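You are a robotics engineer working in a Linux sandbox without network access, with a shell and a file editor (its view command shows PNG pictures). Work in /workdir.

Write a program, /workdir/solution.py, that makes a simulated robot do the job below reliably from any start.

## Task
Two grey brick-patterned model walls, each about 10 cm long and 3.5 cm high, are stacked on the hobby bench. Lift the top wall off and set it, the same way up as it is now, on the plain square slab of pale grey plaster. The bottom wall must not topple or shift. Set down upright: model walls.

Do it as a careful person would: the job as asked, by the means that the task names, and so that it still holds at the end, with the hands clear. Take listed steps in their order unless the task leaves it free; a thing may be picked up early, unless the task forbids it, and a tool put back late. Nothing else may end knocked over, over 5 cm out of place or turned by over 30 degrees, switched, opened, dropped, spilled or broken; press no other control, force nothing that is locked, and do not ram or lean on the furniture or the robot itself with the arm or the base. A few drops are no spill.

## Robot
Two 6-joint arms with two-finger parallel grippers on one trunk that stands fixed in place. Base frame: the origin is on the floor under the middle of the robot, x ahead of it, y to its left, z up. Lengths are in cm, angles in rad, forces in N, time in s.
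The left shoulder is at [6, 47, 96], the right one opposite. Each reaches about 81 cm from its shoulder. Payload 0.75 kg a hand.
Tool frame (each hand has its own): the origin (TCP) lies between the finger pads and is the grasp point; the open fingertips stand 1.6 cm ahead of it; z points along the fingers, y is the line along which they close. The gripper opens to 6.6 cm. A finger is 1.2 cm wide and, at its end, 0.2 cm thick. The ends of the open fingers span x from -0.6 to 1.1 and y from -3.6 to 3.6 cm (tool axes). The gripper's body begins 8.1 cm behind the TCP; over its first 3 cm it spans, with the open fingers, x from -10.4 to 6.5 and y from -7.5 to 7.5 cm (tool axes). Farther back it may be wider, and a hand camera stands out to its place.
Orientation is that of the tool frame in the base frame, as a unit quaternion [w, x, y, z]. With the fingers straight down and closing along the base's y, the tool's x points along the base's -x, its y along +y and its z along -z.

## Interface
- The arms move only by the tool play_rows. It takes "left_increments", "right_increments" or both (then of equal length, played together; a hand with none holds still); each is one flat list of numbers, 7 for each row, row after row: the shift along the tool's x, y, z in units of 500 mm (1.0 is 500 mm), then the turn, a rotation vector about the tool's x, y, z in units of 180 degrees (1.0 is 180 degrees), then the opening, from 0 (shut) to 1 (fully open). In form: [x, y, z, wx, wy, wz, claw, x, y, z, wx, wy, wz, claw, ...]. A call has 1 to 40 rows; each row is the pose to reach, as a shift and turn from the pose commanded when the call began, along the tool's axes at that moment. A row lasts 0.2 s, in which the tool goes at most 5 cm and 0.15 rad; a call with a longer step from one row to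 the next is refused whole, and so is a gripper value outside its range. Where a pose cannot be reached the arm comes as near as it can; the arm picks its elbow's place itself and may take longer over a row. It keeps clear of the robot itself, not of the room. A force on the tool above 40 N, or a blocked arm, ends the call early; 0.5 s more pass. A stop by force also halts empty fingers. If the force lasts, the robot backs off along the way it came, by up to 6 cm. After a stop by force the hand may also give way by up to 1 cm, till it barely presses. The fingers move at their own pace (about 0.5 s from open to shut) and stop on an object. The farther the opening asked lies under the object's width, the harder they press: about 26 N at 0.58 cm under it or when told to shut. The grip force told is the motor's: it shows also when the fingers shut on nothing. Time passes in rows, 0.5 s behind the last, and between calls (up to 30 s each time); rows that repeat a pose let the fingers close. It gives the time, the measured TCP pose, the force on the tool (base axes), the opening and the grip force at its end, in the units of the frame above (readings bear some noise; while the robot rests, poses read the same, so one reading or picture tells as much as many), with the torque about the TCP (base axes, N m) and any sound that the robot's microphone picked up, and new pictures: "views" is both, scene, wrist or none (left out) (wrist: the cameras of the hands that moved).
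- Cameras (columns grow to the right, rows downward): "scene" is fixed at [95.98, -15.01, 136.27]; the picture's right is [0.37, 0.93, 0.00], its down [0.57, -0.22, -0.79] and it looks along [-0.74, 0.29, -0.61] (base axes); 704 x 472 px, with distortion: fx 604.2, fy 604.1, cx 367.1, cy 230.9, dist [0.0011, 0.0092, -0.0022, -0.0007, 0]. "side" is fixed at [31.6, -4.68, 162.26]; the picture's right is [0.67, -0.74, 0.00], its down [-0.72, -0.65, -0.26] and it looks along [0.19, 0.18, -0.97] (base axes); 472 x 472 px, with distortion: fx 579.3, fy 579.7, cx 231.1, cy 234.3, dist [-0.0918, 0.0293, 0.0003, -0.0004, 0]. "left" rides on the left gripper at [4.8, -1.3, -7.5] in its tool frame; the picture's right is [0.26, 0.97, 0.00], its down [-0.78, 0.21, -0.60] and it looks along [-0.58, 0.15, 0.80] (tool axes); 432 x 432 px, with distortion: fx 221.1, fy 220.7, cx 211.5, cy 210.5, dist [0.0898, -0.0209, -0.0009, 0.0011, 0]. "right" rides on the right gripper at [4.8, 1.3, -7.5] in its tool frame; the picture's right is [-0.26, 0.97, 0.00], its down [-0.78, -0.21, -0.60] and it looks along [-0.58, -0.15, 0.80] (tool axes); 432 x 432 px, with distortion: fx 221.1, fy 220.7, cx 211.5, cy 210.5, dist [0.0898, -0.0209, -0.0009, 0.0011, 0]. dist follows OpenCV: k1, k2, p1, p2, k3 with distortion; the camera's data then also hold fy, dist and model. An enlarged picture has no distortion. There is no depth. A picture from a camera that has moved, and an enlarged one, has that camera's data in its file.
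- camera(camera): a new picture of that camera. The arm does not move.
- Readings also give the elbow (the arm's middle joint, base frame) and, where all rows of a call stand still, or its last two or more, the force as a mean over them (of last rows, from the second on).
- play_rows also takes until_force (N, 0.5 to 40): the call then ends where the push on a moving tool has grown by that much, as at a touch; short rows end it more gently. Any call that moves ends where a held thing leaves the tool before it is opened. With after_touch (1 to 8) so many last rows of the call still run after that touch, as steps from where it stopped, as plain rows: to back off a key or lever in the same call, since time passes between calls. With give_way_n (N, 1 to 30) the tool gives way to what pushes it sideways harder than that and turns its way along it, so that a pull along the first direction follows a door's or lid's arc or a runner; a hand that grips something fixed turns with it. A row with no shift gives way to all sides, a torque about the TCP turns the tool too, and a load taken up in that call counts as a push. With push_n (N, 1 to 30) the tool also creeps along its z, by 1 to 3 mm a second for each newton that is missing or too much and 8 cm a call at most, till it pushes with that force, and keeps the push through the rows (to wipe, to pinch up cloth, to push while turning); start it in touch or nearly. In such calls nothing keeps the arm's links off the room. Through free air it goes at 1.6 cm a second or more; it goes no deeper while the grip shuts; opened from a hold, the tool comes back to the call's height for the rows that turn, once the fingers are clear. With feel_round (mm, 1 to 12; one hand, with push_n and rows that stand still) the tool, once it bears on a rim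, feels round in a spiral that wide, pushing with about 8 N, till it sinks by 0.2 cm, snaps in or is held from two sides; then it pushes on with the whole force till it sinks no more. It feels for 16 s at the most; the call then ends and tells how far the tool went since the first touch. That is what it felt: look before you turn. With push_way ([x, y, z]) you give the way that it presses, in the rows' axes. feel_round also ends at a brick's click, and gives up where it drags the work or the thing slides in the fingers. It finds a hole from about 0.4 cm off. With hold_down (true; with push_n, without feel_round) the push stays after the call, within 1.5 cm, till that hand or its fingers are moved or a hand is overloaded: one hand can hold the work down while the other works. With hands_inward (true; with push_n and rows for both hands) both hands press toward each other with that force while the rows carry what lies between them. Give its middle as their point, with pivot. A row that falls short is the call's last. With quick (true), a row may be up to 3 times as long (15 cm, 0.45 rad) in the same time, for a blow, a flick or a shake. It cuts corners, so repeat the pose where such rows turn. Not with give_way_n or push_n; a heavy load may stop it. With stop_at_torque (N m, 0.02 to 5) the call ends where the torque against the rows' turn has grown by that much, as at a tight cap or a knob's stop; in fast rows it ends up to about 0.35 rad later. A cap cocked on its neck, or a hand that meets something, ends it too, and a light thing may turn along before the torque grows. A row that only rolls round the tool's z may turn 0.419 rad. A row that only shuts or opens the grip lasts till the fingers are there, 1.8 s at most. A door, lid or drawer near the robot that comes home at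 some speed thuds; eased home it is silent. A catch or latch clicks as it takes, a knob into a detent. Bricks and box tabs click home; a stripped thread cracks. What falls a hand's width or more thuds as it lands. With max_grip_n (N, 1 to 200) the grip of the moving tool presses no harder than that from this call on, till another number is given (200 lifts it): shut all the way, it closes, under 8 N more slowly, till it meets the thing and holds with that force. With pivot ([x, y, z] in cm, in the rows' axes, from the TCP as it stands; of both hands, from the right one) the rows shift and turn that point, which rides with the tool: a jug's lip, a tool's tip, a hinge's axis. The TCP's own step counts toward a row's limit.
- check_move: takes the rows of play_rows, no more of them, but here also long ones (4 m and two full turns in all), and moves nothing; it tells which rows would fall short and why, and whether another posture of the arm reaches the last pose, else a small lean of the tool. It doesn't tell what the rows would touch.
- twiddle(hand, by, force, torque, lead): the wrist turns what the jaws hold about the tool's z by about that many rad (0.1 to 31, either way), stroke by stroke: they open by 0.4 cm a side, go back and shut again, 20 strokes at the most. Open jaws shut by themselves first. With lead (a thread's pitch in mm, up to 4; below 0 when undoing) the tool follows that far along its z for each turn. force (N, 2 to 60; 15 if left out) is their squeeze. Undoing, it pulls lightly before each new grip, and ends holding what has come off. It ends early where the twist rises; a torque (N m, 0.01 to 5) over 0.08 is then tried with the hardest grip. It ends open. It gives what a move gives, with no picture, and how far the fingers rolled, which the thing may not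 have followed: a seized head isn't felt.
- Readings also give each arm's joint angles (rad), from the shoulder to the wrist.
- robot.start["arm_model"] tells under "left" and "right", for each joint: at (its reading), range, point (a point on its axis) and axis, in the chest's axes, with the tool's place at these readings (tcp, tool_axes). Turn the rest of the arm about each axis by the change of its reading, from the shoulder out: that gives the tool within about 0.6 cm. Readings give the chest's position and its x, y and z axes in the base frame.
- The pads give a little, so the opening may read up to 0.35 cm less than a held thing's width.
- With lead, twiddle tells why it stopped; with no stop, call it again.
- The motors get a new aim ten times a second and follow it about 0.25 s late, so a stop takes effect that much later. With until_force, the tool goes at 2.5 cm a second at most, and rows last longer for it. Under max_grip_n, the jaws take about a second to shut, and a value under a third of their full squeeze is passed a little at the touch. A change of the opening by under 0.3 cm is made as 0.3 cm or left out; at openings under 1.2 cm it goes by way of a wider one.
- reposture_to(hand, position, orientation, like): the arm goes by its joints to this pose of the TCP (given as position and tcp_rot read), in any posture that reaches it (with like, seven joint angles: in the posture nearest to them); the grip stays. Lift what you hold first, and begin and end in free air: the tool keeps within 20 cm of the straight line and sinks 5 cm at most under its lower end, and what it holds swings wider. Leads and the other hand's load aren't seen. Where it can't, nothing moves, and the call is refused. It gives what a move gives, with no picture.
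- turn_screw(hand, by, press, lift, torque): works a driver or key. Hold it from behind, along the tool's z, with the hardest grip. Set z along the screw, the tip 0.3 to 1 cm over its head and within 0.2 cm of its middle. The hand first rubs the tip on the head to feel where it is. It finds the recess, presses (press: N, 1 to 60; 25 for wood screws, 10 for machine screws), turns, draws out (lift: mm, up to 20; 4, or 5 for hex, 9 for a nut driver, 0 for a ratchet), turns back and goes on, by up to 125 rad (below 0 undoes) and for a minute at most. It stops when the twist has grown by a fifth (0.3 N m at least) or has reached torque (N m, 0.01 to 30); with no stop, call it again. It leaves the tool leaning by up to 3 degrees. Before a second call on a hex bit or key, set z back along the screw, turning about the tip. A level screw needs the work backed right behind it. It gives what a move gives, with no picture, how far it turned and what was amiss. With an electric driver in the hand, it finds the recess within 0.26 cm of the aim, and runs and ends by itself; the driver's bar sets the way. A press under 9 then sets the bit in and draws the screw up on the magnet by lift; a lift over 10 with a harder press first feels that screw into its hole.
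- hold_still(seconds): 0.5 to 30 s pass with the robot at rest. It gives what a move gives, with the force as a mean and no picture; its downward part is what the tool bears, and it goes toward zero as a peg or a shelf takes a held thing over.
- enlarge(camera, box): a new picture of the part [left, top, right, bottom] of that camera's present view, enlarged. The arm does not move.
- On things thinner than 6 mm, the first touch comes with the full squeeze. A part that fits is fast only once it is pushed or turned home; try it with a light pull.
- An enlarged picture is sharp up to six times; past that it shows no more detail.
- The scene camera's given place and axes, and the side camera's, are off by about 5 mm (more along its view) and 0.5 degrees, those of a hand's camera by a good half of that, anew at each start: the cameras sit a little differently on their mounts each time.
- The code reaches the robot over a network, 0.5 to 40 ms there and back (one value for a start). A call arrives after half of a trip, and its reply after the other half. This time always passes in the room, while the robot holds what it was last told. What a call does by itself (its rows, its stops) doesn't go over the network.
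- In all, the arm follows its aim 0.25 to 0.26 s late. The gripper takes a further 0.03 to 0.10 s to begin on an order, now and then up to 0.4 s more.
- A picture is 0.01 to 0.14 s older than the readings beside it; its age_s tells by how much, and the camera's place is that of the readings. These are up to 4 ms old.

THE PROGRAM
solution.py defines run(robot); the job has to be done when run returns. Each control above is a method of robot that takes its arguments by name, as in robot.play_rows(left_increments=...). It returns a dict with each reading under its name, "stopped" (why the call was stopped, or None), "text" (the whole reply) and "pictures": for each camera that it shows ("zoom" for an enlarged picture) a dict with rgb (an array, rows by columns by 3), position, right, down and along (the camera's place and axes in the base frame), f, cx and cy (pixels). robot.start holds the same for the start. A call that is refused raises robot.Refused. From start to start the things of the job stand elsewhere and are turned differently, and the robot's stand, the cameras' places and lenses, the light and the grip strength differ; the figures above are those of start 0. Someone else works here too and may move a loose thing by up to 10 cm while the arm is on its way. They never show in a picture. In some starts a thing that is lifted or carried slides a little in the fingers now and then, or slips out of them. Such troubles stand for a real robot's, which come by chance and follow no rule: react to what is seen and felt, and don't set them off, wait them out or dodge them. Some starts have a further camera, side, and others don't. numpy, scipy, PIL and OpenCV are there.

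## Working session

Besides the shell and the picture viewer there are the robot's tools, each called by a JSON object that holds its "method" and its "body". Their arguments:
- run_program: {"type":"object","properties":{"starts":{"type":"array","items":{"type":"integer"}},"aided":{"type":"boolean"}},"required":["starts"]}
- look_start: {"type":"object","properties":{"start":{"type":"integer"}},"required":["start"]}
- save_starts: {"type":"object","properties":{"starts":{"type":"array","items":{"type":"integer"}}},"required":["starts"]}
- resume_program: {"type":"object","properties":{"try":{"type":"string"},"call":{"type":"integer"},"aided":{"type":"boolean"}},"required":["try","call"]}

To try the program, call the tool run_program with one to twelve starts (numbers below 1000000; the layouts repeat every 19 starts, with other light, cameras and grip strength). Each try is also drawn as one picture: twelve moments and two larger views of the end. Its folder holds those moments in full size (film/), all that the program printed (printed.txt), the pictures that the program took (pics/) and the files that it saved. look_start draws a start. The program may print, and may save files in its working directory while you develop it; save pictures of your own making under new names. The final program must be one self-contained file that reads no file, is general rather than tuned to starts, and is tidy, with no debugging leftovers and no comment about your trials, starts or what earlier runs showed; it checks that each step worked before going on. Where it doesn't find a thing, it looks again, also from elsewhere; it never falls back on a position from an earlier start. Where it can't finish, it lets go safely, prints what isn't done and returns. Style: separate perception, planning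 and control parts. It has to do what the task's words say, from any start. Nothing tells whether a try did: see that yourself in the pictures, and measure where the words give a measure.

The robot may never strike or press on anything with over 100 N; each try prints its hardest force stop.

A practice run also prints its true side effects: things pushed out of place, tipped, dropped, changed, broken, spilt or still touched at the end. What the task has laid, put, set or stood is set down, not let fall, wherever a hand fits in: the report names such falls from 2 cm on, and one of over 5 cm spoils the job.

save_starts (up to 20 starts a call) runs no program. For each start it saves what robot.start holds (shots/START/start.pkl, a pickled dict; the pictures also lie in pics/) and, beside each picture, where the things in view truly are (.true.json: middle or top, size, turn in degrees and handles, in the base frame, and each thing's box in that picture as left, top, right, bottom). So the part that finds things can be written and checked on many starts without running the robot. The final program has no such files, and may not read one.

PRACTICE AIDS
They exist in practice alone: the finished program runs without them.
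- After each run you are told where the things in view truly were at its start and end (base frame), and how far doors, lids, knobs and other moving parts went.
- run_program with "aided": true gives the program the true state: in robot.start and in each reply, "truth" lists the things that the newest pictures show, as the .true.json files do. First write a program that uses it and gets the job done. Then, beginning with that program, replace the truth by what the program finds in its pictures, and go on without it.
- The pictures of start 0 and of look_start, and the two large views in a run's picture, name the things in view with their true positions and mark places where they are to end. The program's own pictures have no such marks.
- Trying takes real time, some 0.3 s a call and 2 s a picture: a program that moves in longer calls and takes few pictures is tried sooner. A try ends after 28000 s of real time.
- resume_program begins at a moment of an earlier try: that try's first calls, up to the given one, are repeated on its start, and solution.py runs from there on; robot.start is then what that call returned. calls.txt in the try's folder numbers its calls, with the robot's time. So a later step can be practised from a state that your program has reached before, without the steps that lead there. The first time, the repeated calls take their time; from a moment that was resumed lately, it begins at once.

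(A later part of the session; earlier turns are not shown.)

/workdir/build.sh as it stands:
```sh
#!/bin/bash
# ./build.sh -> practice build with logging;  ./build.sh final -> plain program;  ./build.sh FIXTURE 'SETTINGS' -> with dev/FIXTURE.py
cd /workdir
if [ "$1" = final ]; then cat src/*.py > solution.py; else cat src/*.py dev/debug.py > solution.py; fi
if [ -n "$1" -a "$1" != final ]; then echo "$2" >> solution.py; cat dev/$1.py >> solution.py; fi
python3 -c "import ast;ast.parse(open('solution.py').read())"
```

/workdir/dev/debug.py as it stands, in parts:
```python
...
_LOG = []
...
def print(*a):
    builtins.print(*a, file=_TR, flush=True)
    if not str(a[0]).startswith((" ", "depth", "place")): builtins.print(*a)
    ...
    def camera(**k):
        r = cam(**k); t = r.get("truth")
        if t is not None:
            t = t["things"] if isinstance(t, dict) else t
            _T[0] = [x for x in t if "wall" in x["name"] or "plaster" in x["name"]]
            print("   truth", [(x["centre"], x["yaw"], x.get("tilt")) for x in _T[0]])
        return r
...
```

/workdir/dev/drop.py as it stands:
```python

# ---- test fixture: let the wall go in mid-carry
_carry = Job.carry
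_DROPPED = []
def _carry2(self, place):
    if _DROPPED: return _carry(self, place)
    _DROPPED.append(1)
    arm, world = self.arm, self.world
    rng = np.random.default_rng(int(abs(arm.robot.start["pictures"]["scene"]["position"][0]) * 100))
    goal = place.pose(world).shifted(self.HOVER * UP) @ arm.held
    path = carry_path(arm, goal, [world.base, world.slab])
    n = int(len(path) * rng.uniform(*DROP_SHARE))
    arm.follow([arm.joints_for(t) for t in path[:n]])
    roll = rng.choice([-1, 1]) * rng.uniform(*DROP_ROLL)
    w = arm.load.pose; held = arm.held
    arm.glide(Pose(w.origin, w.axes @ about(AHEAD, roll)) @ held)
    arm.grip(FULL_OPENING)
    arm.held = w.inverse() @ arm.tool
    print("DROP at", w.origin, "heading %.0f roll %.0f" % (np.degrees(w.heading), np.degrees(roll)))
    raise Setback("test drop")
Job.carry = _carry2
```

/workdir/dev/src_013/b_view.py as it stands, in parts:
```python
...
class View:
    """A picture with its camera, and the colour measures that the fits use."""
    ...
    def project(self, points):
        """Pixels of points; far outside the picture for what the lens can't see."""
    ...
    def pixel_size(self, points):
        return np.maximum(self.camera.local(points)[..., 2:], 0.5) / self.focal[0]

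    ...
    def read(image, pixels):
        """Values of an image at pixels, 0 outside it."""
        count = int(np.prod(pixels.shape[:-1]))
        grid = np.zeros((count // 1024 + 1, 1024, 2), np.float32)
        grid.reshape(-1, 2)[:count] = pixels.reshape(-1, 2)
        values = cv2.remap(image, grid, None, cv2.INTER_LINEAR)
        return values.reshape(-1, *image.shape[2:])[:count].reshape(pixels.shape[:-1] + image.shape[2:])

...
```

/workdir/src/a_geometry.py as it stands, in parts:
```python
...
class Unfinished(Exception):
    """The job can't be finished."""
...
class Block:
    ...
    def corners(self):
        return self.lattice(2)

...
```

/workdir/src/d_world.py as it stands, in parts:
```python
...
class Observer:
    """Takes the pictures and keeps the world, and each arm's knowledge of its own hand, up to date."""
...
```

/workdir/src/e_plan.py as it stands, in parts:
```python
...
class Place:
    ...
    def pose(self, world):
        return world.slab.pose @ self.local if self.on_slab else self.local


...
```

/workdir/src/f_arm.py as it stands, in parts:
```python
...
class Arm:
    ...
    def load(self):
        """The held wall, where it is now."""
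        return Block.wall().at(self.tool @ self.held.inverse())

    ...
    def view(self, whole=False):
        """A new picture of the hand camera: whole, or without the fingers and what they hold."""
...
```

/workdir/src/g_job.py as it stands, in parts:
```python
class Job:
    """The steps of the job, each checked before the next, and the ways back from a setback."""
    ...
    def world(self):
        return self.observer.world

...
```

View /workdir/v.png

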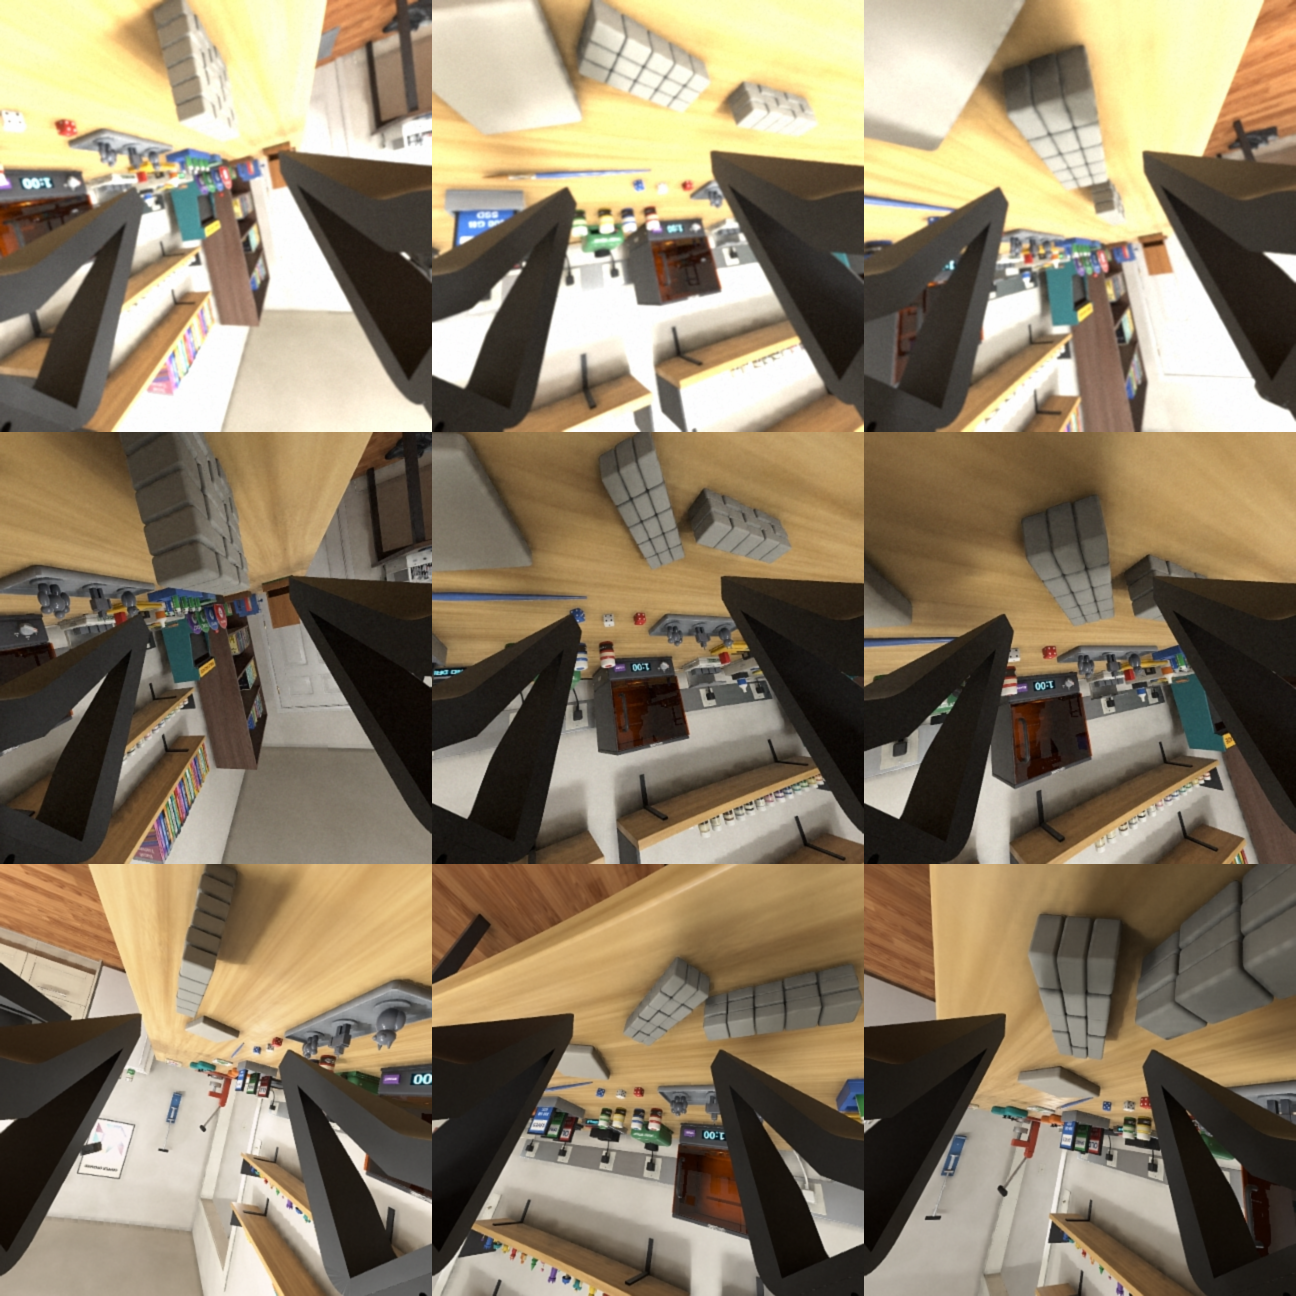

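```bash
cd /workdir && python3 - <<'E'
import pickle, cv2, numpy as np
def ms(r): return [x for x in pickle.load(open(f'runs/{r}/log.pkl','rb')) if x['kind'] in('measure','fallen')]
out=[]
def crop(im,x,y,s=160): 
    c=im[y:y+s,x:x+s].astype(np.float32); c=np.clip(c*(150/np.percentile(c.mean(2),60)),0,255).astype(np.uint8)
    return cv2.resize(c,(420,420),interpolation=cv2.INTER_CUBIC)
a=ms('016_start12'); f=[i for i,x in enumerate(a) if x['kind']=='fallen']
out+= [crop(a[1]['rgb'],100,0),crop(a[f[0]]['rgb'],140,0),crop(a[f[0]]['rgb'],230,20)]
a=ms('016_start17'); f=[i for i,x in enumerate(a) if x['kind']=='fallen']
out+= [crop(a[f[0]]['rgb'],170,70,130),crop(a[f[0]]['rgb'],270,60),crop(a[f[0]+2]['rgb'],140,40)]
cv2.imwrite('v.png',np.vstack([np.hstack(out[:3]),np.hstack(out[3:])])[...,::-1])
E
```

```text
(no output)
```

View /workdir/v.png

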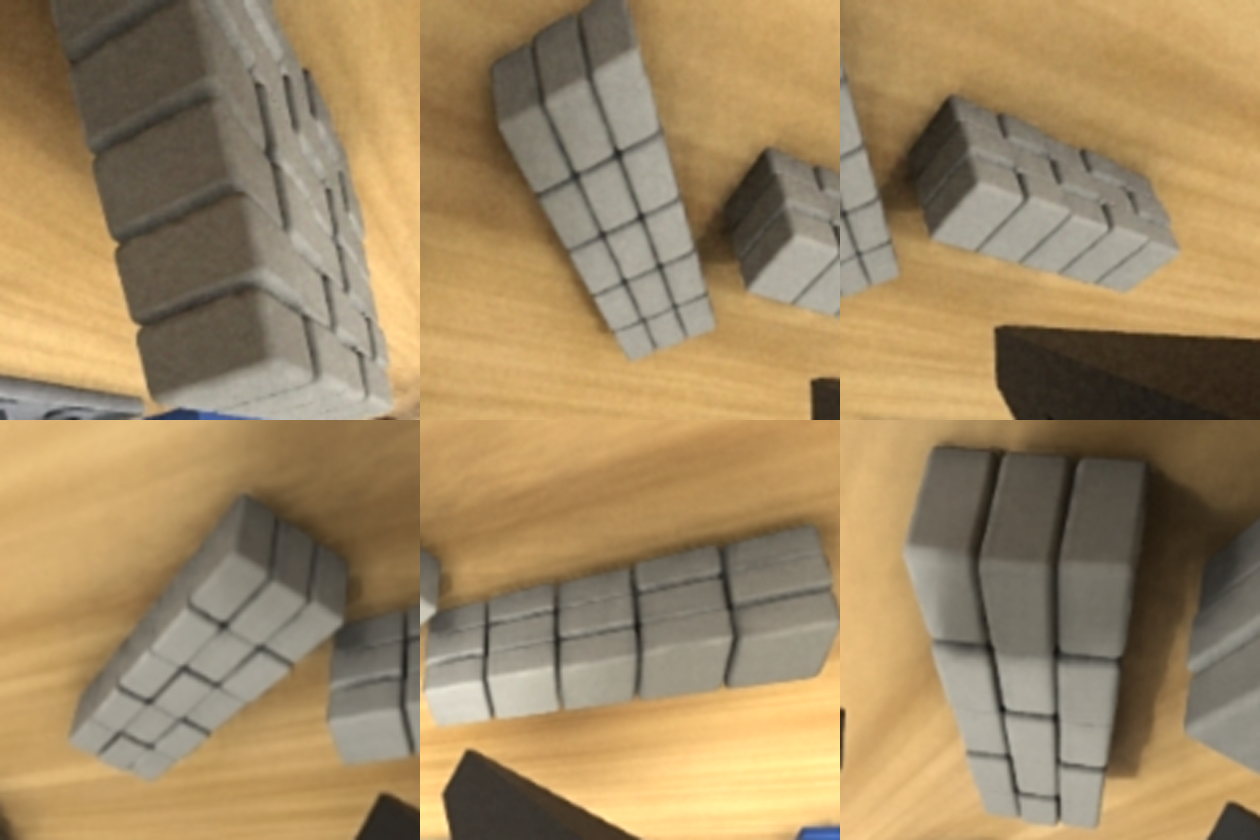

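```bash
cd /workdir && python3 - <<'E'
import pickle, cv2, numpy as np
def ms(r): return [x for x in pickle.load(open(f'runs/{r}/log.pkl','rb')) if x['kind'] in('measure','fallen')]
out=[]
for r in ['016_start12','016_start10','016_start13']:
    a=ms(r); u=[]
    for x in a:
        if not u or not np.array_equal(u[-1],x['rgb']): u.append(x['rgb'])
    print(r,len(u))
    idx={'016_start12':[-8,-7,-6,-1],'016_start10':[-9,-8,-7,-1],'016_start13':[-11,-10,-9,-2]}[r]
    out.append(np.hstack([cv2.resize(u[i][:260,90:350],(330,330),interpolation=cv2.INTER_CUBIC) for i in idx]))
cv2.imwrite('v.png',np.vstack(out)[...,::-1])
E
```

```text
016_start12 27
016_start10 24
016_start13 22
```

View /workdir/v.png

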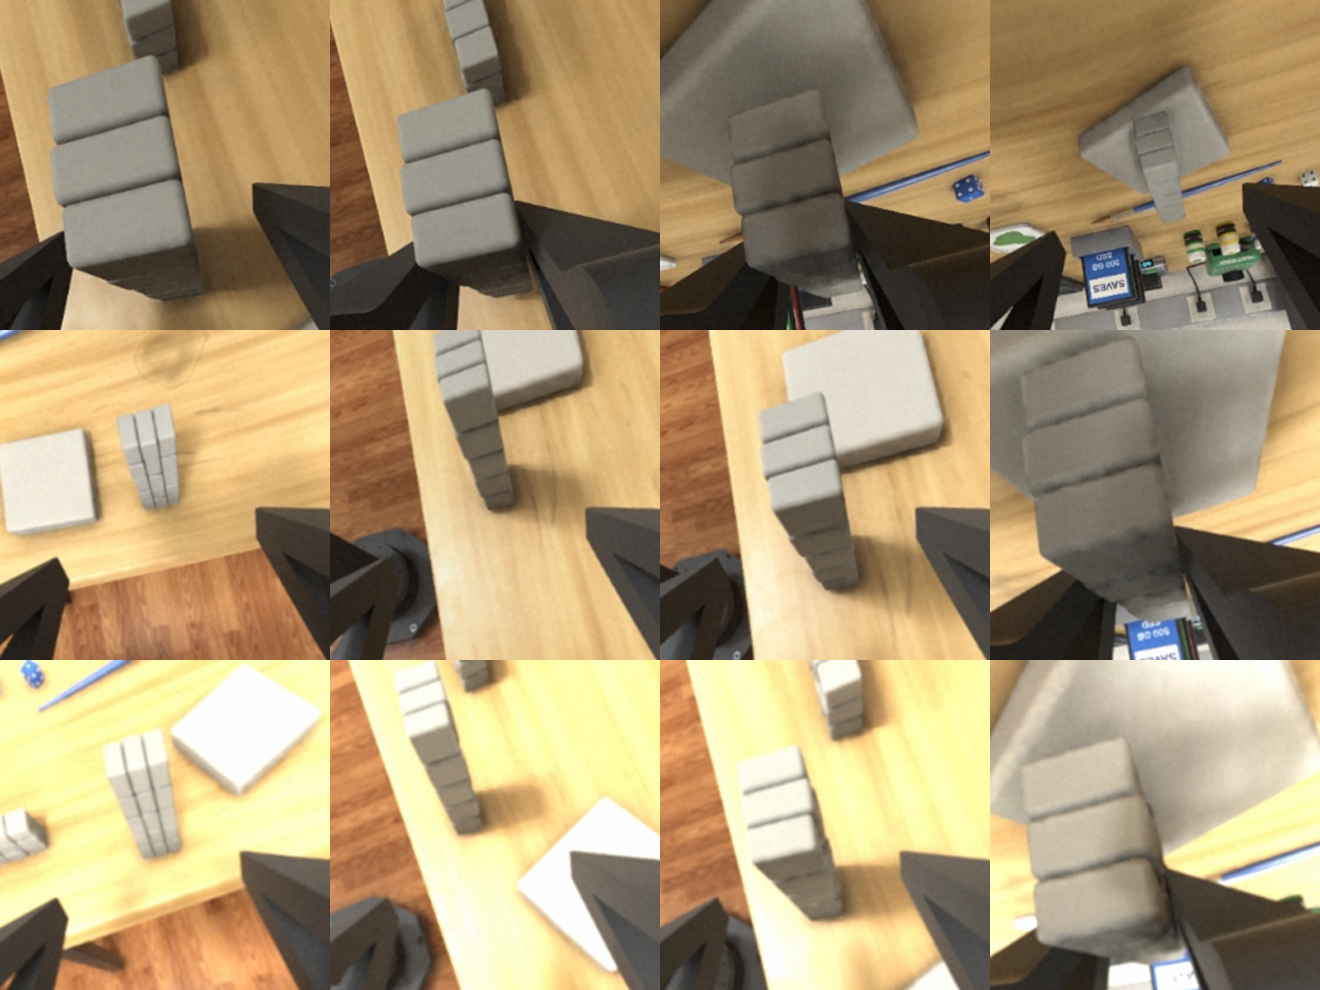

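```bash
cd /workdir && cat > dev/relief.py <<'E'
exec(open("/dev/null").read())
E
cat dev/drop.py > dev/relief.py; cat >> dev/relief.py <<'E'

def _zoom(obs, camera, view, block, tag):
    px = view.project(block.corners()); mid = px.mean(0); half = np.abs(px - mid).max() + 2.0 / view.pixel_size(block.pose.origin)[0]
    h, w = view.open.shape
    box = np.clip([*(mid - half), *(mid + half)], 0, [w, h, w, h]).astype(int).tolist()
    r = obs.robot.enlarge(camera=camera, box=box); z = r["pictures"]["zoom"]
    print("  zoom", tag, box, {k: (np.shape(v) if k == "rgb" else v) for k, v in z.items()}, view.camera.origin, view.camera.axes[:, 2])
    _LOG.append(dict(kind="zoom", tag=tag, pic=z, cam=(view.camera.origin, view.camera.axes), pose=(block.pose.origin, block.pose.axes), size=block.size))
_sv = Observer.survey
def _sv2(self, views):
    _sv(self, views); _zoom(self, "scene", View(self.robot.start["pictures"]["scene"]), self.world.target, "stack")
Observer.survey = _sv2
_fw = Observer.find_wall
def _fw2(self, arm, spot):
    r = _fw(self, arm, spot)
    if r:
        _zoom(self, arm.side, arm.view(), self.world.wall, "hand")
        _zoom(self, "scene", View(self.robot.start["pictures"]["scene"]), self.world.wall, "scene")
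    Job.give_up = lambda *a: None
    raise Unfinished("test end")
Observer.find_wall = _fw2
E
./build.sh relief 'DROP_SHARE=(.55,.8); DROP_ROLL=(.45,.6)'
```

```text
(no output)
```

{"method": "run_program", "body": {"starts": [4,6,7,8,9,10,12,13,14,16,17,18]}}

```text
start 4: the program ran to its end; ended at 60 s after 31 calls; force stops 0; side effects: none; picture: runs/017_start4/film.png
truly, at the start (base frame, cm): model wall middle [58.0, 7.0, 85.4], turned -90.0 degrees; plaster model base middle [65.1, -11.2, 80.9], turned -128.0 degrees; model wall middle [58.0, 7.0, 81.8], turned -90.0 degrees; dice tower middle [57.5, 79.5, 88.5], turned 0.0 degrees; game cartridge middle [70.8, 85.0, 84.2], turned -90.0 degrees; dime middle [54.3, 102.9, 80.5], turned 44.0 degrees; arcade token middle [58.1, 101.3, 80.5], turned -48.0 degrees
truly, at the end (base frame, cm): model wall middle [52.3, -1.1, 81.8], turned -78.0 degrees; plaster model base middle [65.1, -11.2, 80.9], turned -128.0 degrees; model wall middle [58.0, 7.0, 81.8], turned -90.0 degrees; die middle [77.5, 2.0, 80.8], turned -90.0 degrees; die middle [78.5, -3.0, 80.8], turned -70.0 degrees; die middle [77.5, -8.0, 80.8], turned -50.0 degrees; golem figure middle [80.0, 10.0, 82.6], turned -90.0 degrees; robot figure middle [80.0, 16.5, 83.0], turned -90.0 degrees; print tray middle [80.0, 16.5, 80.6], turned -90.0 degrees; art brush middle [75.0, -18.5, 80.5], turned -82.0 degrees; owl figure middle [80.0, 23.0, 82.9], turned -90.0 degrees; paint pot middle [91.0, 0.0, 82.5], turned -90.0 degrees; rechargeable battery middle [77.4, 34.5, 83.0], turned -90.0 degrees
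DROP at [53.44 -2.63 87.  ] heading -85 roll -28
Setback: test drop.
fallen 0.88 (array([66.45, 10.12, 83.75]), array([-0.42,  0.91, -0.08]))
Not done: the top wall does not stand on the slab, since test end.

start 6: the program ran to its end; ended at 56 s after 30 calls; force stops 0; side effects: model wall was dropped, not set down; picture: runs/017_start6/film.png
truly, at the start (base frame, cm): model wall middle [53.9, 15.0, 85.4], turned -90.0 degrees; plaster model base middle [55.9, -15.6, 80.9], turned 87.0 degrees; model wall middle [53.9, 15.0, 81.8], turned -90.0 degrees
truly, at the end (base frame, cm): model wall middle [49.8, 5.9, 81.8], turned -88.0 degrees; plaster model base middle [55.9, -15.6, 80.9], turned 87.0 degrees; model wall middle [53.9, 15.0, 81.8], turned -90.0 degrees; die middle [77.5, 2.0, 80.8], turned -90.0 degrees; golem figure middle [80.0, 10.0, 82.6], turned -90.0 degrees; robot figure middle [80.0, 16.5, 83.0], turned -90.0 degrees; print tray middle [80.0, 16.5, 80.6], turned -90.0 degrees; die middle [78.5, -3.0, 80.8], turned -70.0 degrees; owl figure middle [80.0, 23.0, 82.9], turned -90.0 degrees; die middle [77.5, -8.0, 80.8], turned -50.0 degrees; rechargeable battery middle [77.4, 34.5, 83.0], turned -90.0 degrees; rechargeable battery middle [77.4, 38.5, 83.0], turned -90.0 degrees; art brush middle [75.0, -18.5, 80.5], turned -82.0 degrees
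DROP at [52.35  4.79 87.77] heading -85 roll -33
Setback: test drop.
fallen 0.92 (array([50.38,  5.99, 81.74]), array([-0.05,  0.04,  1.  ]))
Not done: the top wall does not stand on the slab, since test end.

start 7: the program ran to its end; ended at 63 s after 33 calls; force stops 1, the hardest at 40 N; side effects: none; picture: runs/017_start7/film.png
truly, at the start (base frame, cm): model wall middle [58.0, 5.0, 85.4], turned -90.0 degrees; plaster model base middle [63.1, -8.8, 80.9], turned -94.0 degrees; model wall middle [58.0, 5.0, 81.8], turned -90.0 degrees
truly, at the end (base frame, cm): model wall middle [62.7, -9.0, 83.6], turned -116.0 degrees; plaster model base middle [63.1, -8.8, 80.9], turned -94.0 degrees; model wall middle [58.0, 5.0, 81.8], turned -92.0 degrees; die middle [77.5, -8.0, 80.8], turned -50.0 degrees; art brush middle [75.0, -18.5, 80.5], turned -82.0 degrees; die middle [78.5, -3.0, 80.8], turned -70.0 degrees; die middle [77.5, 2.0, 80.8], turned -90.0 degrees; golem figure middle [80.0, 10.0, 82.6], turned -90.0 degrees; computer drive middle [82.5, -30.0, 85.5], turned -90.0 degrees; paint pot middle [91.0, -11.0, 82.5], turned -90.0 degrees; robot figure middle [80.0, 16.5, 83.0], turned -90.0 degrees; paint pot middle [91.8, -5.5, 82.5], turned -90.0 degrees; computer drive middle [87.0, -30.0, 85.5], turned -90.0 degrees; paint pot middle [91.8, -16.5, 82.5], turned -90.0 degrees; paint pot middle [91.0, 0.0, 82.5], turned -90.0 degrees; print tray middle [80.0, 16.5, 80.6], turned -90.0 degrees
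STOP stopped in row 4 (right hand): the force on the tool passed its limit at 40 N (the readings are from after the stop); the commanded pose is now the me slack 1.6 w 2.09
DROP at [62.78 -6.61 86.68] heading 59 roll -32
Setback: test drop.
fallen 0.82 (array([ 62.96, -10.31,  83.13]), array([-0.07,  0.02,  1.  ]))
Not done: the top wall does not stand on the slab, since test end.

start 8: the program ran to its end; ended at 61 s after 30 calls; force stops 0; side effects: none; picture: runs/017_start8/film.png
truly, at the start (base frame, cm): model wall middle [58.0, 16.1, 85.4], turned -90.0 degrees; plaster model base middle [65.9, -8.0, 80.9], turned 100.0 degrees; model wall middle [58.0, 16.1, 81.8], turned -90.0 degrees; dice tower middle [57.5, 69.5, 88.5], turned 0.0 degrees; nickel middle [52.9, 88.5, 80.5], turned 111.0 degrees; quarter middle [56.5, 87.9, 80.5], turned 19.0 degrees; dime middle [54.3, 92.9, 80.5], turned 44.0 degrees; quarter middle [52.7, 95.9, 80.5], turned -23.0 degrees; coin dish middle [55.5, 93.5, 80.6], turned -90.0 degrees; arcade token middle [58.1, 91.3, 80.5], turned -48.0 degrees; arcade token middle [56.9, 95.1, 80.5], turned -115.0 degrees; quarter middle [53.3, 99.3, 80.5], turned -90.0 degrees; arcade token middle [57.5, 98.5, 80.5], turned 178.0 degrees; game cartridge middle [70.8, 75.0, 84.2], turned -90.0 degrees
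truly, at the end (base frame, cm): model wall middle [51.6, 4.9, 81.8], turned -70.0 degrees; plaster model base middle [65.9, -8.0, 80.9], turned 100.0 degrees; model wall middle [58.0, 16.1, 81.8], turned -90.0 degrees; robot figure middle [80.0, 6.5, 83.0], turned -90.0 degrees; owl figure middle [80.0, 13.0, 82.9], turned -90.0 degrees; rechargeable battery middle [77.4, 24.5, 83.0], turned -90.0 degrees; print tray middle [80.0, 6.5, 80.6], turned -90.0 degrees; golem figure middle [80.0, 0.0, 82.6], turned -90.0 degrees; rechargeable battery middle [77.4, 28.5, 83.0], turned -90.0 degrees; die middle [77.5, -8.0, 80.8], turned -90.0 degrees; rechargeable battery middle [77.4, 32.5, 83.0], turned -90.0 degrees; battery rack middle [79.5, 30.5, 80.9], turned -90.0 degrees; alkaline battery middle [81.6, 28.5, 83.0], turned -90.0 degrees; die middle [78.5, -13.0, 80.8], turned -70.0 degrees; rechargeable battery middle [77.4, 36.5, 83.0], turned -90.0 degrees; alkaline battery middle [81.6, 32.5, 83.0], turned -90.0 degrees
DROP at [53.13  4.55 87.99] heading -84 roll -31
Setback: test drop.
fallen 0.97 (array([51.61,  4.58, 82.52]), array([0.02, 0.05, 1.  ]))
Not done: the top wall does not stand on the slab, since test end.

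start 9: the program ran to its end; ended at 56 s after 32 calls; force stops 0; side effects: none; picture: runs/017_start9/film.png
truly, at the start (base frame, cm): model wall middle [63.0, 14.8, 85.4], turned -90.0 degrees; plaster model base middle [60.6, -15.4, 80.9], turned 33.0 degrees; model wall middle [63.0, 14.8, 81.8], turned -90.0 degrees
truly, at the end (base frame, cm): model wall middle [57.2, 1.4, 81.8], turned -82.0 degrees; plaster model base middle [60.6, -15.4, 80.9], turned 33.0 degrees; model wall middle [63.0, 14.8, 81.8], turned -87.0 degrees; die middle [82.5, -3.0, 80.8], turned -90.0 degrees; golem figure middle [85.0, 5.0, 82.6], turned -90.0 degrees; robot figure middle [85.0, 11.5, 83.0], turned -90.0 degrees; print tray middle [85.0, 11.5, 80.6], turned -90.0 degrees; owl figure middle [85.0, 18.0, 82.9], turned -90.0 degrees; die middle [83.5, -8.0, 80.8], turned -70.0 degrees; die middle [82.5, -13.0, 80.8], turned -50.0 degrees; rechargeable battery middle [82.4, 29.5, 83.0], turned -90.0 degrees; rechargeable battery middle [82.4, 33.5, 83.0], turned -90.0 degrees; art brush middle [80.0, -23.5, 80.5], turned -82.0 degrees; rechargeable battery middle [82.4, 37.5, 83.0], turned -90.0 degrees; alkaline battery middle [86.6, 33.5, 83.0], turned -90.0 degrees
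truly, parts that move: battery tester slider slides from 0 (shut) to 30 (open) mm: 0 at the start, 0 to 0 on the way, 0 at the end
DROP at [57.03  2.39 87.  ] heading -83 roll 31
Setback: test drop.
fallen 0.69 (array([57.19, -7.21, 84.1 ]), array([-0.39,  0.02,  0.92]))
Not done: the top wall does not stand on the slab, since test end.

start 10: the program ran to its end; ended at 62 s after 31 calls; force stops 0; side effects: model wall tipped; picture: runs/017_start10/film.png
truly, at the start (base frame, cm): model wall middle [58.0, 12.7, 85.4], turned -90.0 degrees; plaster model base middle [58.1, -12.4, 80.9], turned -3.0 degrees; model wall middle [58.0, 12.7, 81.8], turned -90.0 degrees; art brush middle [75.0, -8.5, 80.5], turned -82.0 degrees; palette with green paint middle [76.5, -30.0, 80.4], turned -90.0 degrees; die middle [77.5, 12.0, 80.8], turned -90.0 degrees
truly, at the end (base frame, cm): model wall middle [54.5, 4.7, 81.1], turned -62.0 degrees; plaster model base middle [58.1, -12.4, 80.9], turned -3.0 degrees; model wall middle [58.0, 12.7, 81.8], turned -90.0 degrees; die middle [77.5, 12.0, 80.8], turned -90.0 degrees; die middle [77.5, 2.0, 80.8], turned -50.0 degrees; die middle [78.5, 7.0, 80.8], turned -70.0 degrees; art brush middle [75.0, -8.5, 80.5], turned -82.0 degrees; golem figure middle [80.0, 20.0, 82.6], turned -90.0 degrees; robot figure middle [80.0, 26.5, 83.0], turned -90.0 degrees; print tray middle [80.0, 26.5, 80.6], turned -90.0 degrees; owl figure middle [80.0, 33.0, 82.9], turned -90.0 degrees; paint pot middle [91.0, 10.0, 82.5], turned -90.0 degrees; badge middle [58.5, -68.7, 80.7], turned -90.0 degrees
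truly, parts that move: teal gamepad right thumb stick turns from 0 (shut) to 20 (open) degrees: -0 at the start, -0 to -0 on the way, -0 at the end; resin curing box door turns from 0 (shut) to 120 (open) degrees: 0 at the start, 0 to 0 on the way, 0 at the end; resin curing box time dial turns from 0 (shut) to 120 (open) degrees: 0 at the start, 0 to 0 on the way, 0 at the end; resin curing box start button slides from 0 (shut) to 3 (open) mm: -0 at the start, -0 to -0 on the way, -0 at the end
DROP at [53.99  4.21 87.74] heading -85 roll -30
Setback: test drop.
fallen 0.95 (array([55.18,  6.78, 80.88]), array([-0.12,  0.99, -0.08]))
Not done: the top wall does not stand on the slab, since test end.

start 12: the program ran to its end; ended at 64 s after 33 calls; force stops 0; side effects: none; picture: runs/017_start12/film.png
truly, at the start (base frame, cm): model wall middle [58.0, 3.4, 85.4], turned -90.0 degrees; plaster model base middle [64.2, -19.3, 80.9], turned 21.0 degrees; model wall middle [58.0, 3.4, 81.8], turned -90.0 degrees; dice tower middle [57.5, 79.5, 88.5], turned 0.0 degrees; nickel middle [52.9, 98.5, 80.5], turned 111.0 degrees; quarter middle [56.5, 97.9, 80.5], turned 19.0 degrees; game cartridge middle [70.8, 85.0, 84.2], turned -90.0 degrees; dime middle [54.3, 102.9, 80.5], turned 44.0 degrees; arcade token middle [58.1, 101.3, 80.5], turned -48.0 degrees; coin dish middle [55.5, 103.5, 80.6], turned -90.0 degrees; game disc middle [78.2, 68.0, 86.5], turned -90.0 degrees; game cartridge middle [75.3, 85.0, 84.2], turned -90.0 degrees
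truly, at the end (base frame, cm): model wall middle [63.7, -10.7, 81.8], turned -151.0 degrees; plaster model base middle [64.2, -19.3, 80.9], turned 21.0 degrees; model wall middle [58.0, 3.3, 81.8], turned -91.0 degrees; art brush middle [75.0, -18.5, 80.5], turned -82.0 degrees; die middle [77.5, -8.0, 80.8], turned -50.0 degrees; die middle [78.5, -3.0, 80.8], turned -70.0 degrees; die middle [77.5, 2.0, 80.8], turned -90.0 degrees; computer drive middle [82.5, -30.0, 85.5], turned -90.0 degrees; palette with green paint middle [76.5, -40.0, 80.4], turned -90.0 degrees; computer drive middle [87.0, -30.0, 85.5], turned -90.0 degrees; golem figure middle [80.0, 10.0, 82.6], turned -90.0 degrees; drive rack middle [87.0, -30.0, 81.5], turned -90.0 degrees; paint pot middle [91.0, -11.0, 82.5], turned -90.0 degrees; paint pot middle [91.8, -16.5, 82.5], turned -90.0 degrees; paint pot middle [91.8, -5.5, 82.5], turned -90.0 degrees; paint pot middle [91.0, 0.0, 82.5], turned -90.0 degrees
DROP at [ 62.9  -11.6   86.69] heading 61 roll -32
Setback: test drop.
fallen 1.05 (array([ 64.48, -11.83,  81.18]), array([-0.01,  0.02,  1.  ]))
Not done: the top wall does not stand on the slab, since test end.

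start 13: the program ran to its end; ended at 67 s after 36 calls; force stops 0; side effects: model wall tipped; picture: runs/017_start13/film.png
truly, at the start (base frame, cm): model wall middle [58.0, 5.0, 85.4], turned -90.0 degrees; plaster model base middle [60.7, -20.2, 80.9], turned 114.0 degrees; model wall middle [58.0, 5.0, 81.8], turned -90.0 degrees; dice tower middle [57.5, 84.5, 88.5], turned 0.0 degrees; nickel middle [52.9, 103.5, 80.5], turned 111.0 degrees; game cartridge middle [70.8, 90.0, 84.2], turned -90.0 degrees
truly, at the end (base frame, cm): model wall middle [53.1, -11.7, 81.8], turned -128.0 degrees; plaster model base middle [60.7, -20.2, 80.9], turned 114.0 degrees; model wall middle [58.0, 5.0, 81.8], turned -91.0 degrees; art brush middle [75.0, -13.5, 80.5], turned -82.0 degrees; computer drive middle [82.5, -25.0, 85.5], turned -90.0 degrees; palette with green paint middle [76.5, -35.0, 80.4], turned -90.0 degrees; die middle [77.5, -3.0, 80.8], turned -50.0 degrees; computer drive middle [87.0, -25.0, 85.5], turned -90.0 degrees; die middle [78.5, 2.0, 80.8], turned -70.0 degrees; drive rack middle [87.0, -25.0, 81.5], turned -90.0 degrees; die middle [77.5, 7.0, 80.8], turned -90.0 degrees; computer drive middle [91.5, -25.0, 85.5], turned -90.0 degrees; paint pot middle [91.8, -11.5, 82.5], turned -90.0 degrees; teal gamepad middle [72.0, -54.0, 81.6], turned -104.0 degrees; paint pot middle [91.0, -6.0, 82.5], turned -90.0 degrees; paint pot middle [91.8, -0.5, 82.5], turned -90.0 degrees
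DROP at [ 60.6  -16.07  86.76] heading 65 roll 29
Setback: test drop.
fallen 0.92 (array([ 52.78, -12.88,  82.02]), array([-0.08,  0.  ,  1.  ]))
Not done: the top wall does not stand on the slab, since test end.

start 14: the program ran to its end; ended at 67 s after 35 calls; force stops 0; side effects: none; picture: runs/017_start14/film.png
truly, at the start (base frame, cm): model wall middle [53.9, 10.0, 85.4], turned -90.0 degrees; plaster model base middle [58.6, -10.6, 80.9], turned -23.0 degrees; model wall middle [53.9, 10.0, 81.8], turned -90.0 degrees; robot figure middle [80.0, 11.5, 83.0], turned -90.0 degrees; owl figure middle [80.0, 18.0, 82.9], turned -90.0 degrees; rechargeable battery middle [77.4, 29.5, 83.0], turned -90.0 degrees; print tray middle [80.0, 11.5, 80.6], turned -90.0 degrees; golem figure middle [80.0, 5.0, 82.6], turned -90.0 degrees; art brush middle [75.0, -23.5, 80.5], turned -82.0 degrees; die middle [77.5, -3.0, 80.8], turned -90.0 degrees; rechargeable battery middle [77.4, 33.5, 83.0], turned -90.0 degrees
truly, at the end (base frame, cm): model wall middle [60.3, -7.8, 83.6], turned -114.0 degrees; plaster model base middle [58.6, -10.6, 80.9], turned -23.0 degrees; model wall middle [53.9, 10.0, 81.8], turned -92.0 degrees; die middle [77.5, -13.0, 80.8], turned -50.0 degrees; die middle [77.5, -3.0, 80.8], turned -90.0 degrees; die middle [78.5, -8.0, 80.8], turned -70.0 degrees; art brush middle [75.0, -23.5, 80.5], turned -82.0 degrees; golem figure middle [80.0, 5.0, 82.6], turned -90.0 degrees; robot figure middle [80.0, 11.5, 83.0], turned -90.0 degrees; print tray middle [80.0, 11.5, 80.6], turned -90.0 degrees; computer drive middle [82.5, -35.0, 85.5], turned -90.0 degrees; paint pot middle [91.0, -5.0, 82.5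], turned -90.0 degrees; paint pot middle [91.0, -16.0, 82.5], turned -90.0 degrees; owl figure middle [80.0, 18.0, 82.9], turned -90.0 degrees; paint pot middle [91.8, -10.5, 82.5], turned -90.0 degrees; paint pot middle [91.8, -21.5, 82.5], turned -90.0 degrees
DROP at [58.07 -6.51 86.44] heading 63 roll -33
Setback: test drop.
fallen 0.77 (array([61.81, -5.38, 83.74]), array([-0.28,  0.05,  0.96]))
Not done: the top wall does not stand on the slab, since test end.

start 16: the program ran to its end; ended at 67 s after 33 calls; force stops 0; side effects: model wall tipped; picture: runs/017_start16/film.png
truly, at the start (base frame, cm): model wall middle [63.1, 10.0, 85.4], turned -90.0 degrees; plaster model base middle [64.7, -19.4, 80.9], turned -159.0 degrees; model wall middle [63.1, 10.0, 81.8], turned -90.0 degrees; dice tower middle [57.5, 74.5, 88.5], turned 0.0 degrees; dime middle [54.3, 97.9, 80.5], turned 44.0 degrees; coin dish middle [55.5, 98.5, 80.6], turned -90.0 degrees; game cartridge middle [70.8, 80.0, 84.2], turned -90.0 degrees; arcade token middle [56.9, 100.1, 80.5], turned -115.0 degrees; game cartridge middle [75.3, 80.0, 84.2], turned -90.0 degrees; arcade token middle [57.5, 103.5, 80.5], turned 178.0 degrees
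truly, at the end (base frame, cm): model wall middle [49.7, 2.9, 81.1], turned -80.0 degrees; plaster model base middle [64.7, -19.4, 80.9], turned -159.0 degrees; model wall middle [63.1, 10.0, 81.8], turned -88.0 degrees; robot figure middle [80.0, 11.5, 83.0], turned -90.0 degrees; golem figure middle [80.0, 5.0, 82.6], turned -90.0 degrees; die middle [77.5, -3.0, 80.8], turned -90.0 degrees; print tray middle [80.0, 11.5, 80.6], turned -90.0 degrees; owl figure middle [80.0, 18.0, 82.9], turned -90.0 degrees; die middle [78.5, -8.0, 80.8], turned -70.0 degrees; rechargeable battery middle [77.4, 29.5, 83.0], turned -90.0 degrees; die middle [77.5, -13.0, 80.8], turned -50.0 degrees; rechargeable battery middle [77.4, 33.5, 83.0], turned -90.0 degrees; rechargeable battery middle [77.4, 37.5, 83.0], turned -90.0 degrees; alkaline battery middle [81.6, 33.5, 83.0], turned -90.0 degrees; battery rack middle [79.5, 35.5, 80.9], turned -90.0 degrees; art brush middle [75.0, -23.5, 80.5], turned -82.0 degrees
DROP at [56.67  3.19 86.79] heading -80 roll -31
Setback: test drop.
fallen 0.97 (array([51.23,  2.8 , 81.44]), array([ 0.04,  1.  , -0.05]))
Not done: the top wall does not stand on the slab, since test end.

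start 17: the program ran to its end; ended at 60 s after 33 calls; force stops 0; side effects: model wall tipped; picture: runs/017_start17/film.png
truly, at the start (base frame, cm): model wall middle [58.0, 14.9, 85.4], turned -90.0 degrees; plaster model base middle [64.3, -12.9, 80.9], turned -18.0 degrees; model wall middle [58.0, 14.9, 81.8], turned -90.0 degrees; dice tower middle [57.5, 69.5, 88.5], turned 0.0 degrees; nickel middle [52.9, 88.5, 80.5], turned 111.0 degrees; quarter middle [56.5, 87.9, 80.5], turned 19.0 degrees; dime middle [54.3, 92.9, 80.5], turned 44.0 degrees; quarter middle [52.7, 95.9, 80.5], turned -23.0 degrees; coin dish middle [55.5, 93.5, 80.6], turned -90.0 degrees; arcade token middle [58.1, 91.3, 80.5], turned -48.0 degrees; arcade token middle [56.9, 95.1, 80.5], turned -115.0 degrees; quarter middle [53.3, 99.3, 80.5], turned -90.0 degrees; game cartridge middle [70.8, 75.0, 84.2], turned -90.0 degrees; arcade token middle [57.5, 98.5, 80.5], turned 178.0 degrees
truly, at the end (base frame, cm): model wall middle [58.0, 4.4, 81.1], turned -76.0 degrees; plaster model base middle [64.3, -12.9, 80.9], turned -18.0 degrees; model wall middle [58.0, 14.9, 81.8], turned -90.0 degrees; robot figure middle [80.0, 6.5, 83.0], turned -90.0 degrees; owl figure middle [80.0, 13.0, 82.9], turned -90.0 degrees; print tray middle [80.0, 6.5, 80.6], turned -90.0 degrees; golem figure middle [80.0, 0.0, 82.6], turned -90.0 degrees; rechargeable battery middle [77.4, 24.5, 83.0], turned -90.0 degrees; die middle [77.5, -8.0, 80.8], turned -90.0 degrees; rechargeable battery middle [77.4, 28.5, 83.0], turned -90.0 degrees; die middle [78.5, -13.0, 80.8], turned -70.0 degrees; rechargeable battery middle [77.4, 32.5, 83.0], turned -90.0 degrees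; battery rack middle [79.5, 30.5, 80.9], turned -90.0 degrees; alkaline battery middle [81.6, 28.5, 83.0], turned -90.0 degrees; die middle [77.5, -18.0, 80.8], turned -50.0 degrees; rechargeable battery middle [77.4, 36.5, 83.0], turned -90.0 degrees
DROP at [54.82  1.75 87.74] heading -84 roll 29
Setback: test drop.
fallen 0.75 (array([60.46,  2.56, 82.48]), array([ 0.02, -0.01,  1.  ]))
Not done: the top wall does not stand on the slab, since test end.

start 18: the program ran to its end; ended at 62 s after 30 calls; force stops 0; side effects: model wall tipped; picture: runs/017_start18/film.png
truly, at the start (base frame, cm): model wall middle [53.7, 10.0, 85.4], turned -90.0 degrees; plaster model base middle [60.4, -13.8, 80.9], turned -164.0 degrees; model wall middle [53.7, 10.0, 81.8], turned -90.0 degrees; dice tower middle [57.5, 74.5, 88.5], turned 0.0 degrees; nickel middle [52.9, 93.5, 80.5], turned 111.0 degrees; quarter middle [56.5, 92.9, 80.5], turned 19.0 degrees; dime middle [54.3, 97.9, 80.5], turned 44.0 degrees; arcade token middle [58.1, 96.3, 80.5], turned -48.0 degrees; coin dish middle [55.5, 98.5, 80.6], turned -90.0 degrees; quarter middle [52.7, 100.9, 80.5], turned -23.0 degrees; game cartridge middle [70.8, 80.0, 84.2], turned -90.0 degrees
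truly, at the end (base frame, cm): model wall middle [62.4, -12.3, 82.9], turned -120.0 degrees; plaster model base middle [60.4, -13.8, 80.9], turned -164.0 degrees; model wall middle [53.7, 10.0, 81.8], turned -91.0 degrees; die middle [77.5, -13.0, 80.8], turned -50.0 degrees; art brush middle [75.0, -23.5, 80.5], turned -82.0 degrees; die middle [78.5, -8.0, 80.8], turned -70.0 degrees; die middle [77.5, -3.0, 80.8], turned -90.0 degrees; golem figure middle [80.0, 5.0, 82.6], turned -90.0 degrees; computer drive middle [82.5, -35.0, 85.5], turned -90.0 degrees; robot figure middle [80.0, 11.5, 83.0], turned -90.0 degrees; print tray middle [80.0, 11.5, 80.6], turned -90.0 degrees; paint pot middle [91.0, -16.0, 82.5], turned -90.0 degrees; paint pot middle [91.8, -10.5, 82.5], turned -90.0 degrees; paint pot middle [91.0, -5.0, 82.5], turned -90.0 degrees; computer drive middle [87.0, -35.0, 85.5], turned -90.0 degrees; paint pot middle [91.8, -21.5, 82.5], turned -90.0 degrees
DROP at [59.11 -9.69 86.69] heading 60 roll -28
Setback: test drop.
fallen 0.84 (array([ 62.25, -13.29,  82.48]), array([-0.02,  1.  ,  0.02]))
Not done: the top wall does not stand on the slab, since test end.
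```

```bash
cd /workdir && python3 - <<'E'
import glob,cv2,numpy as np
ims=[]
for s in [4,6,7,8,9,10,12,13,14,16,17,18]:
    f=sorted(glob.glob(f'runs/017_start{s}/m*.jpg'))[-1]; im=cv2.imread(f)[:300]; cv2.putText(im,str(s),(5,290),0,1,(255,255,255),2); ims.append(im)
cv2.imwrite('v.png',np.vstack([np.hstack(ims[i:i+3]) for i in range(0,12,3)]))
E
grep zoom runs/017_start10/trace.txt | cut -c1-700
```

```text
  zoom stack [176, 304, 330, 458] {'position': array([ 41.88,  55.7 , 141.23]), 'right': array([-1.  , -0.09,  0.  ]), 'down': array([-0.06,  0.63, -0.77]), 'along': array([ 0.07, -0.77, -0.64]), 'f': 1999.7, 'cx': 701.8, 'cy': -224.7, 'age_s': 0.046, 'rgb': (474, 704, 3)} [ 41.88  55.7  141.23] [ 0.07 -0.77 -0.64]
  zoom hand [166, 0, 345, 177] {'position': array([41.42, 13.78, 96.81]), 'right': array([ 0.5 ,  0.84, -0.2 ]), 'down': array([ 0.42, -0.03,  0.91]), 'along': array([ 0.76, -0.54, -0.37]), 'f': 547.2, 'cx': 111.9, 'cy': 501.6, 'age_s': 0.054, 'rgb': (432, 432, 3)} [41.53 13.6  97.04] [ 0.8  -0.5  -0.33]
  zoom scene [237, 302, 347, 412] {'position': array([ 41.88,  55.7 , 141.23]), 'right': array([-1.  , -0.09,  0.  ]), 'down': array([-0.06,  0.63, -0.77]), 'along': array([ 0.07, -0.77, -0.64]), 'f': 2799.3, 'cx': 674.5, 'cy': -305.5, 'age_s': 0.042, 'rgb': (474, 704, 3)} [ 41.88  55.7  141.23] [ 0.07 -0.77 -0.64]
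```

View /workdir/v.png

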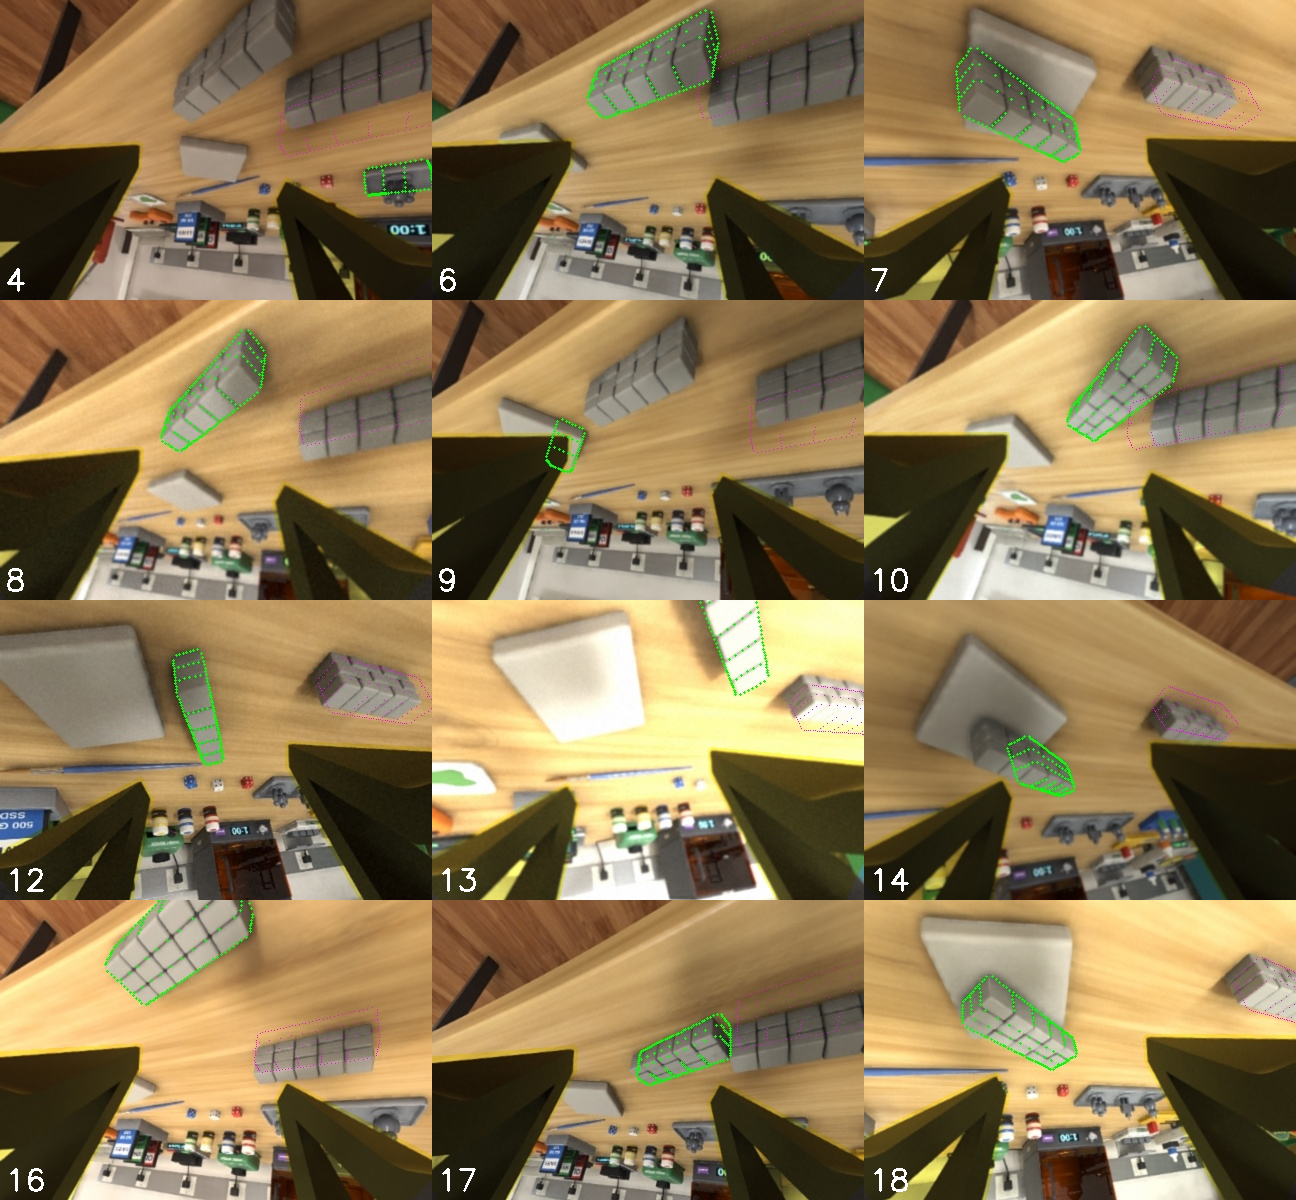

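```bash
cd /workdir && python3 - <<'E'
import pickle,cv2,numpy as np
ims=[]
for s in [4,6,7,8,9,10,12,13,14,16,17,18]:
    L=pickle.load(open(f'runs/017_start{s}/log.pkl','rb'))
    for tag in ('stack','scene'):
        z=[x for x in L if x['kind']=='zoom' and x['tag']==tag][0]['pic']; im=z['rgb']; h,w=im.shape[:2]; m=min(h,w)
        im=cv2.resize(im[(h-m)//2:(h+m)//2,(w-m)//2:(w+m)//2],(230,230),interpolation=cv2.INTER_AREA)[...,::-1].copy(); cv2.putText(im,str(s),(5,220),0,.7,(255,255,255),2); ims.append(im)
    print(s,z['position'],z['rgb'].shape)
cv2.imwrite('v.png',np.vstack([np.hstack(ims[i:i+6]) for i in range(0,24,6)]))
E
```

```text
4 [ 72.19 107.06 142.75] (474, 704, 3)
6 [ 99.43  29.07 136.6 ] (474, 704, 3)
7 [ 21.52 -42.56 150.32] (474, 704, 3)
8 [108.26  28.71 171.28] (474, 704, 3)
9 [ 96.49  19.17 151.51] (474, 704, 3)
10 [ 41.88  55.7  141.23] (474, 704, 3)
12 [ 30.35 -39.71 168.69] (474, 704, 3)
13 [104.29   4.62 174.34] (474, 704, 3)
14 [ 92.9   15.04 147.97] (474, 704, 3)
16 [113.81  25.52 170.92] (474, 704, 3)
17 [ 30.93 -83.32 163.7 ] (474, 704, 3)
18 [ 78.02 130.2  168.17] (474, 704, 3)
```

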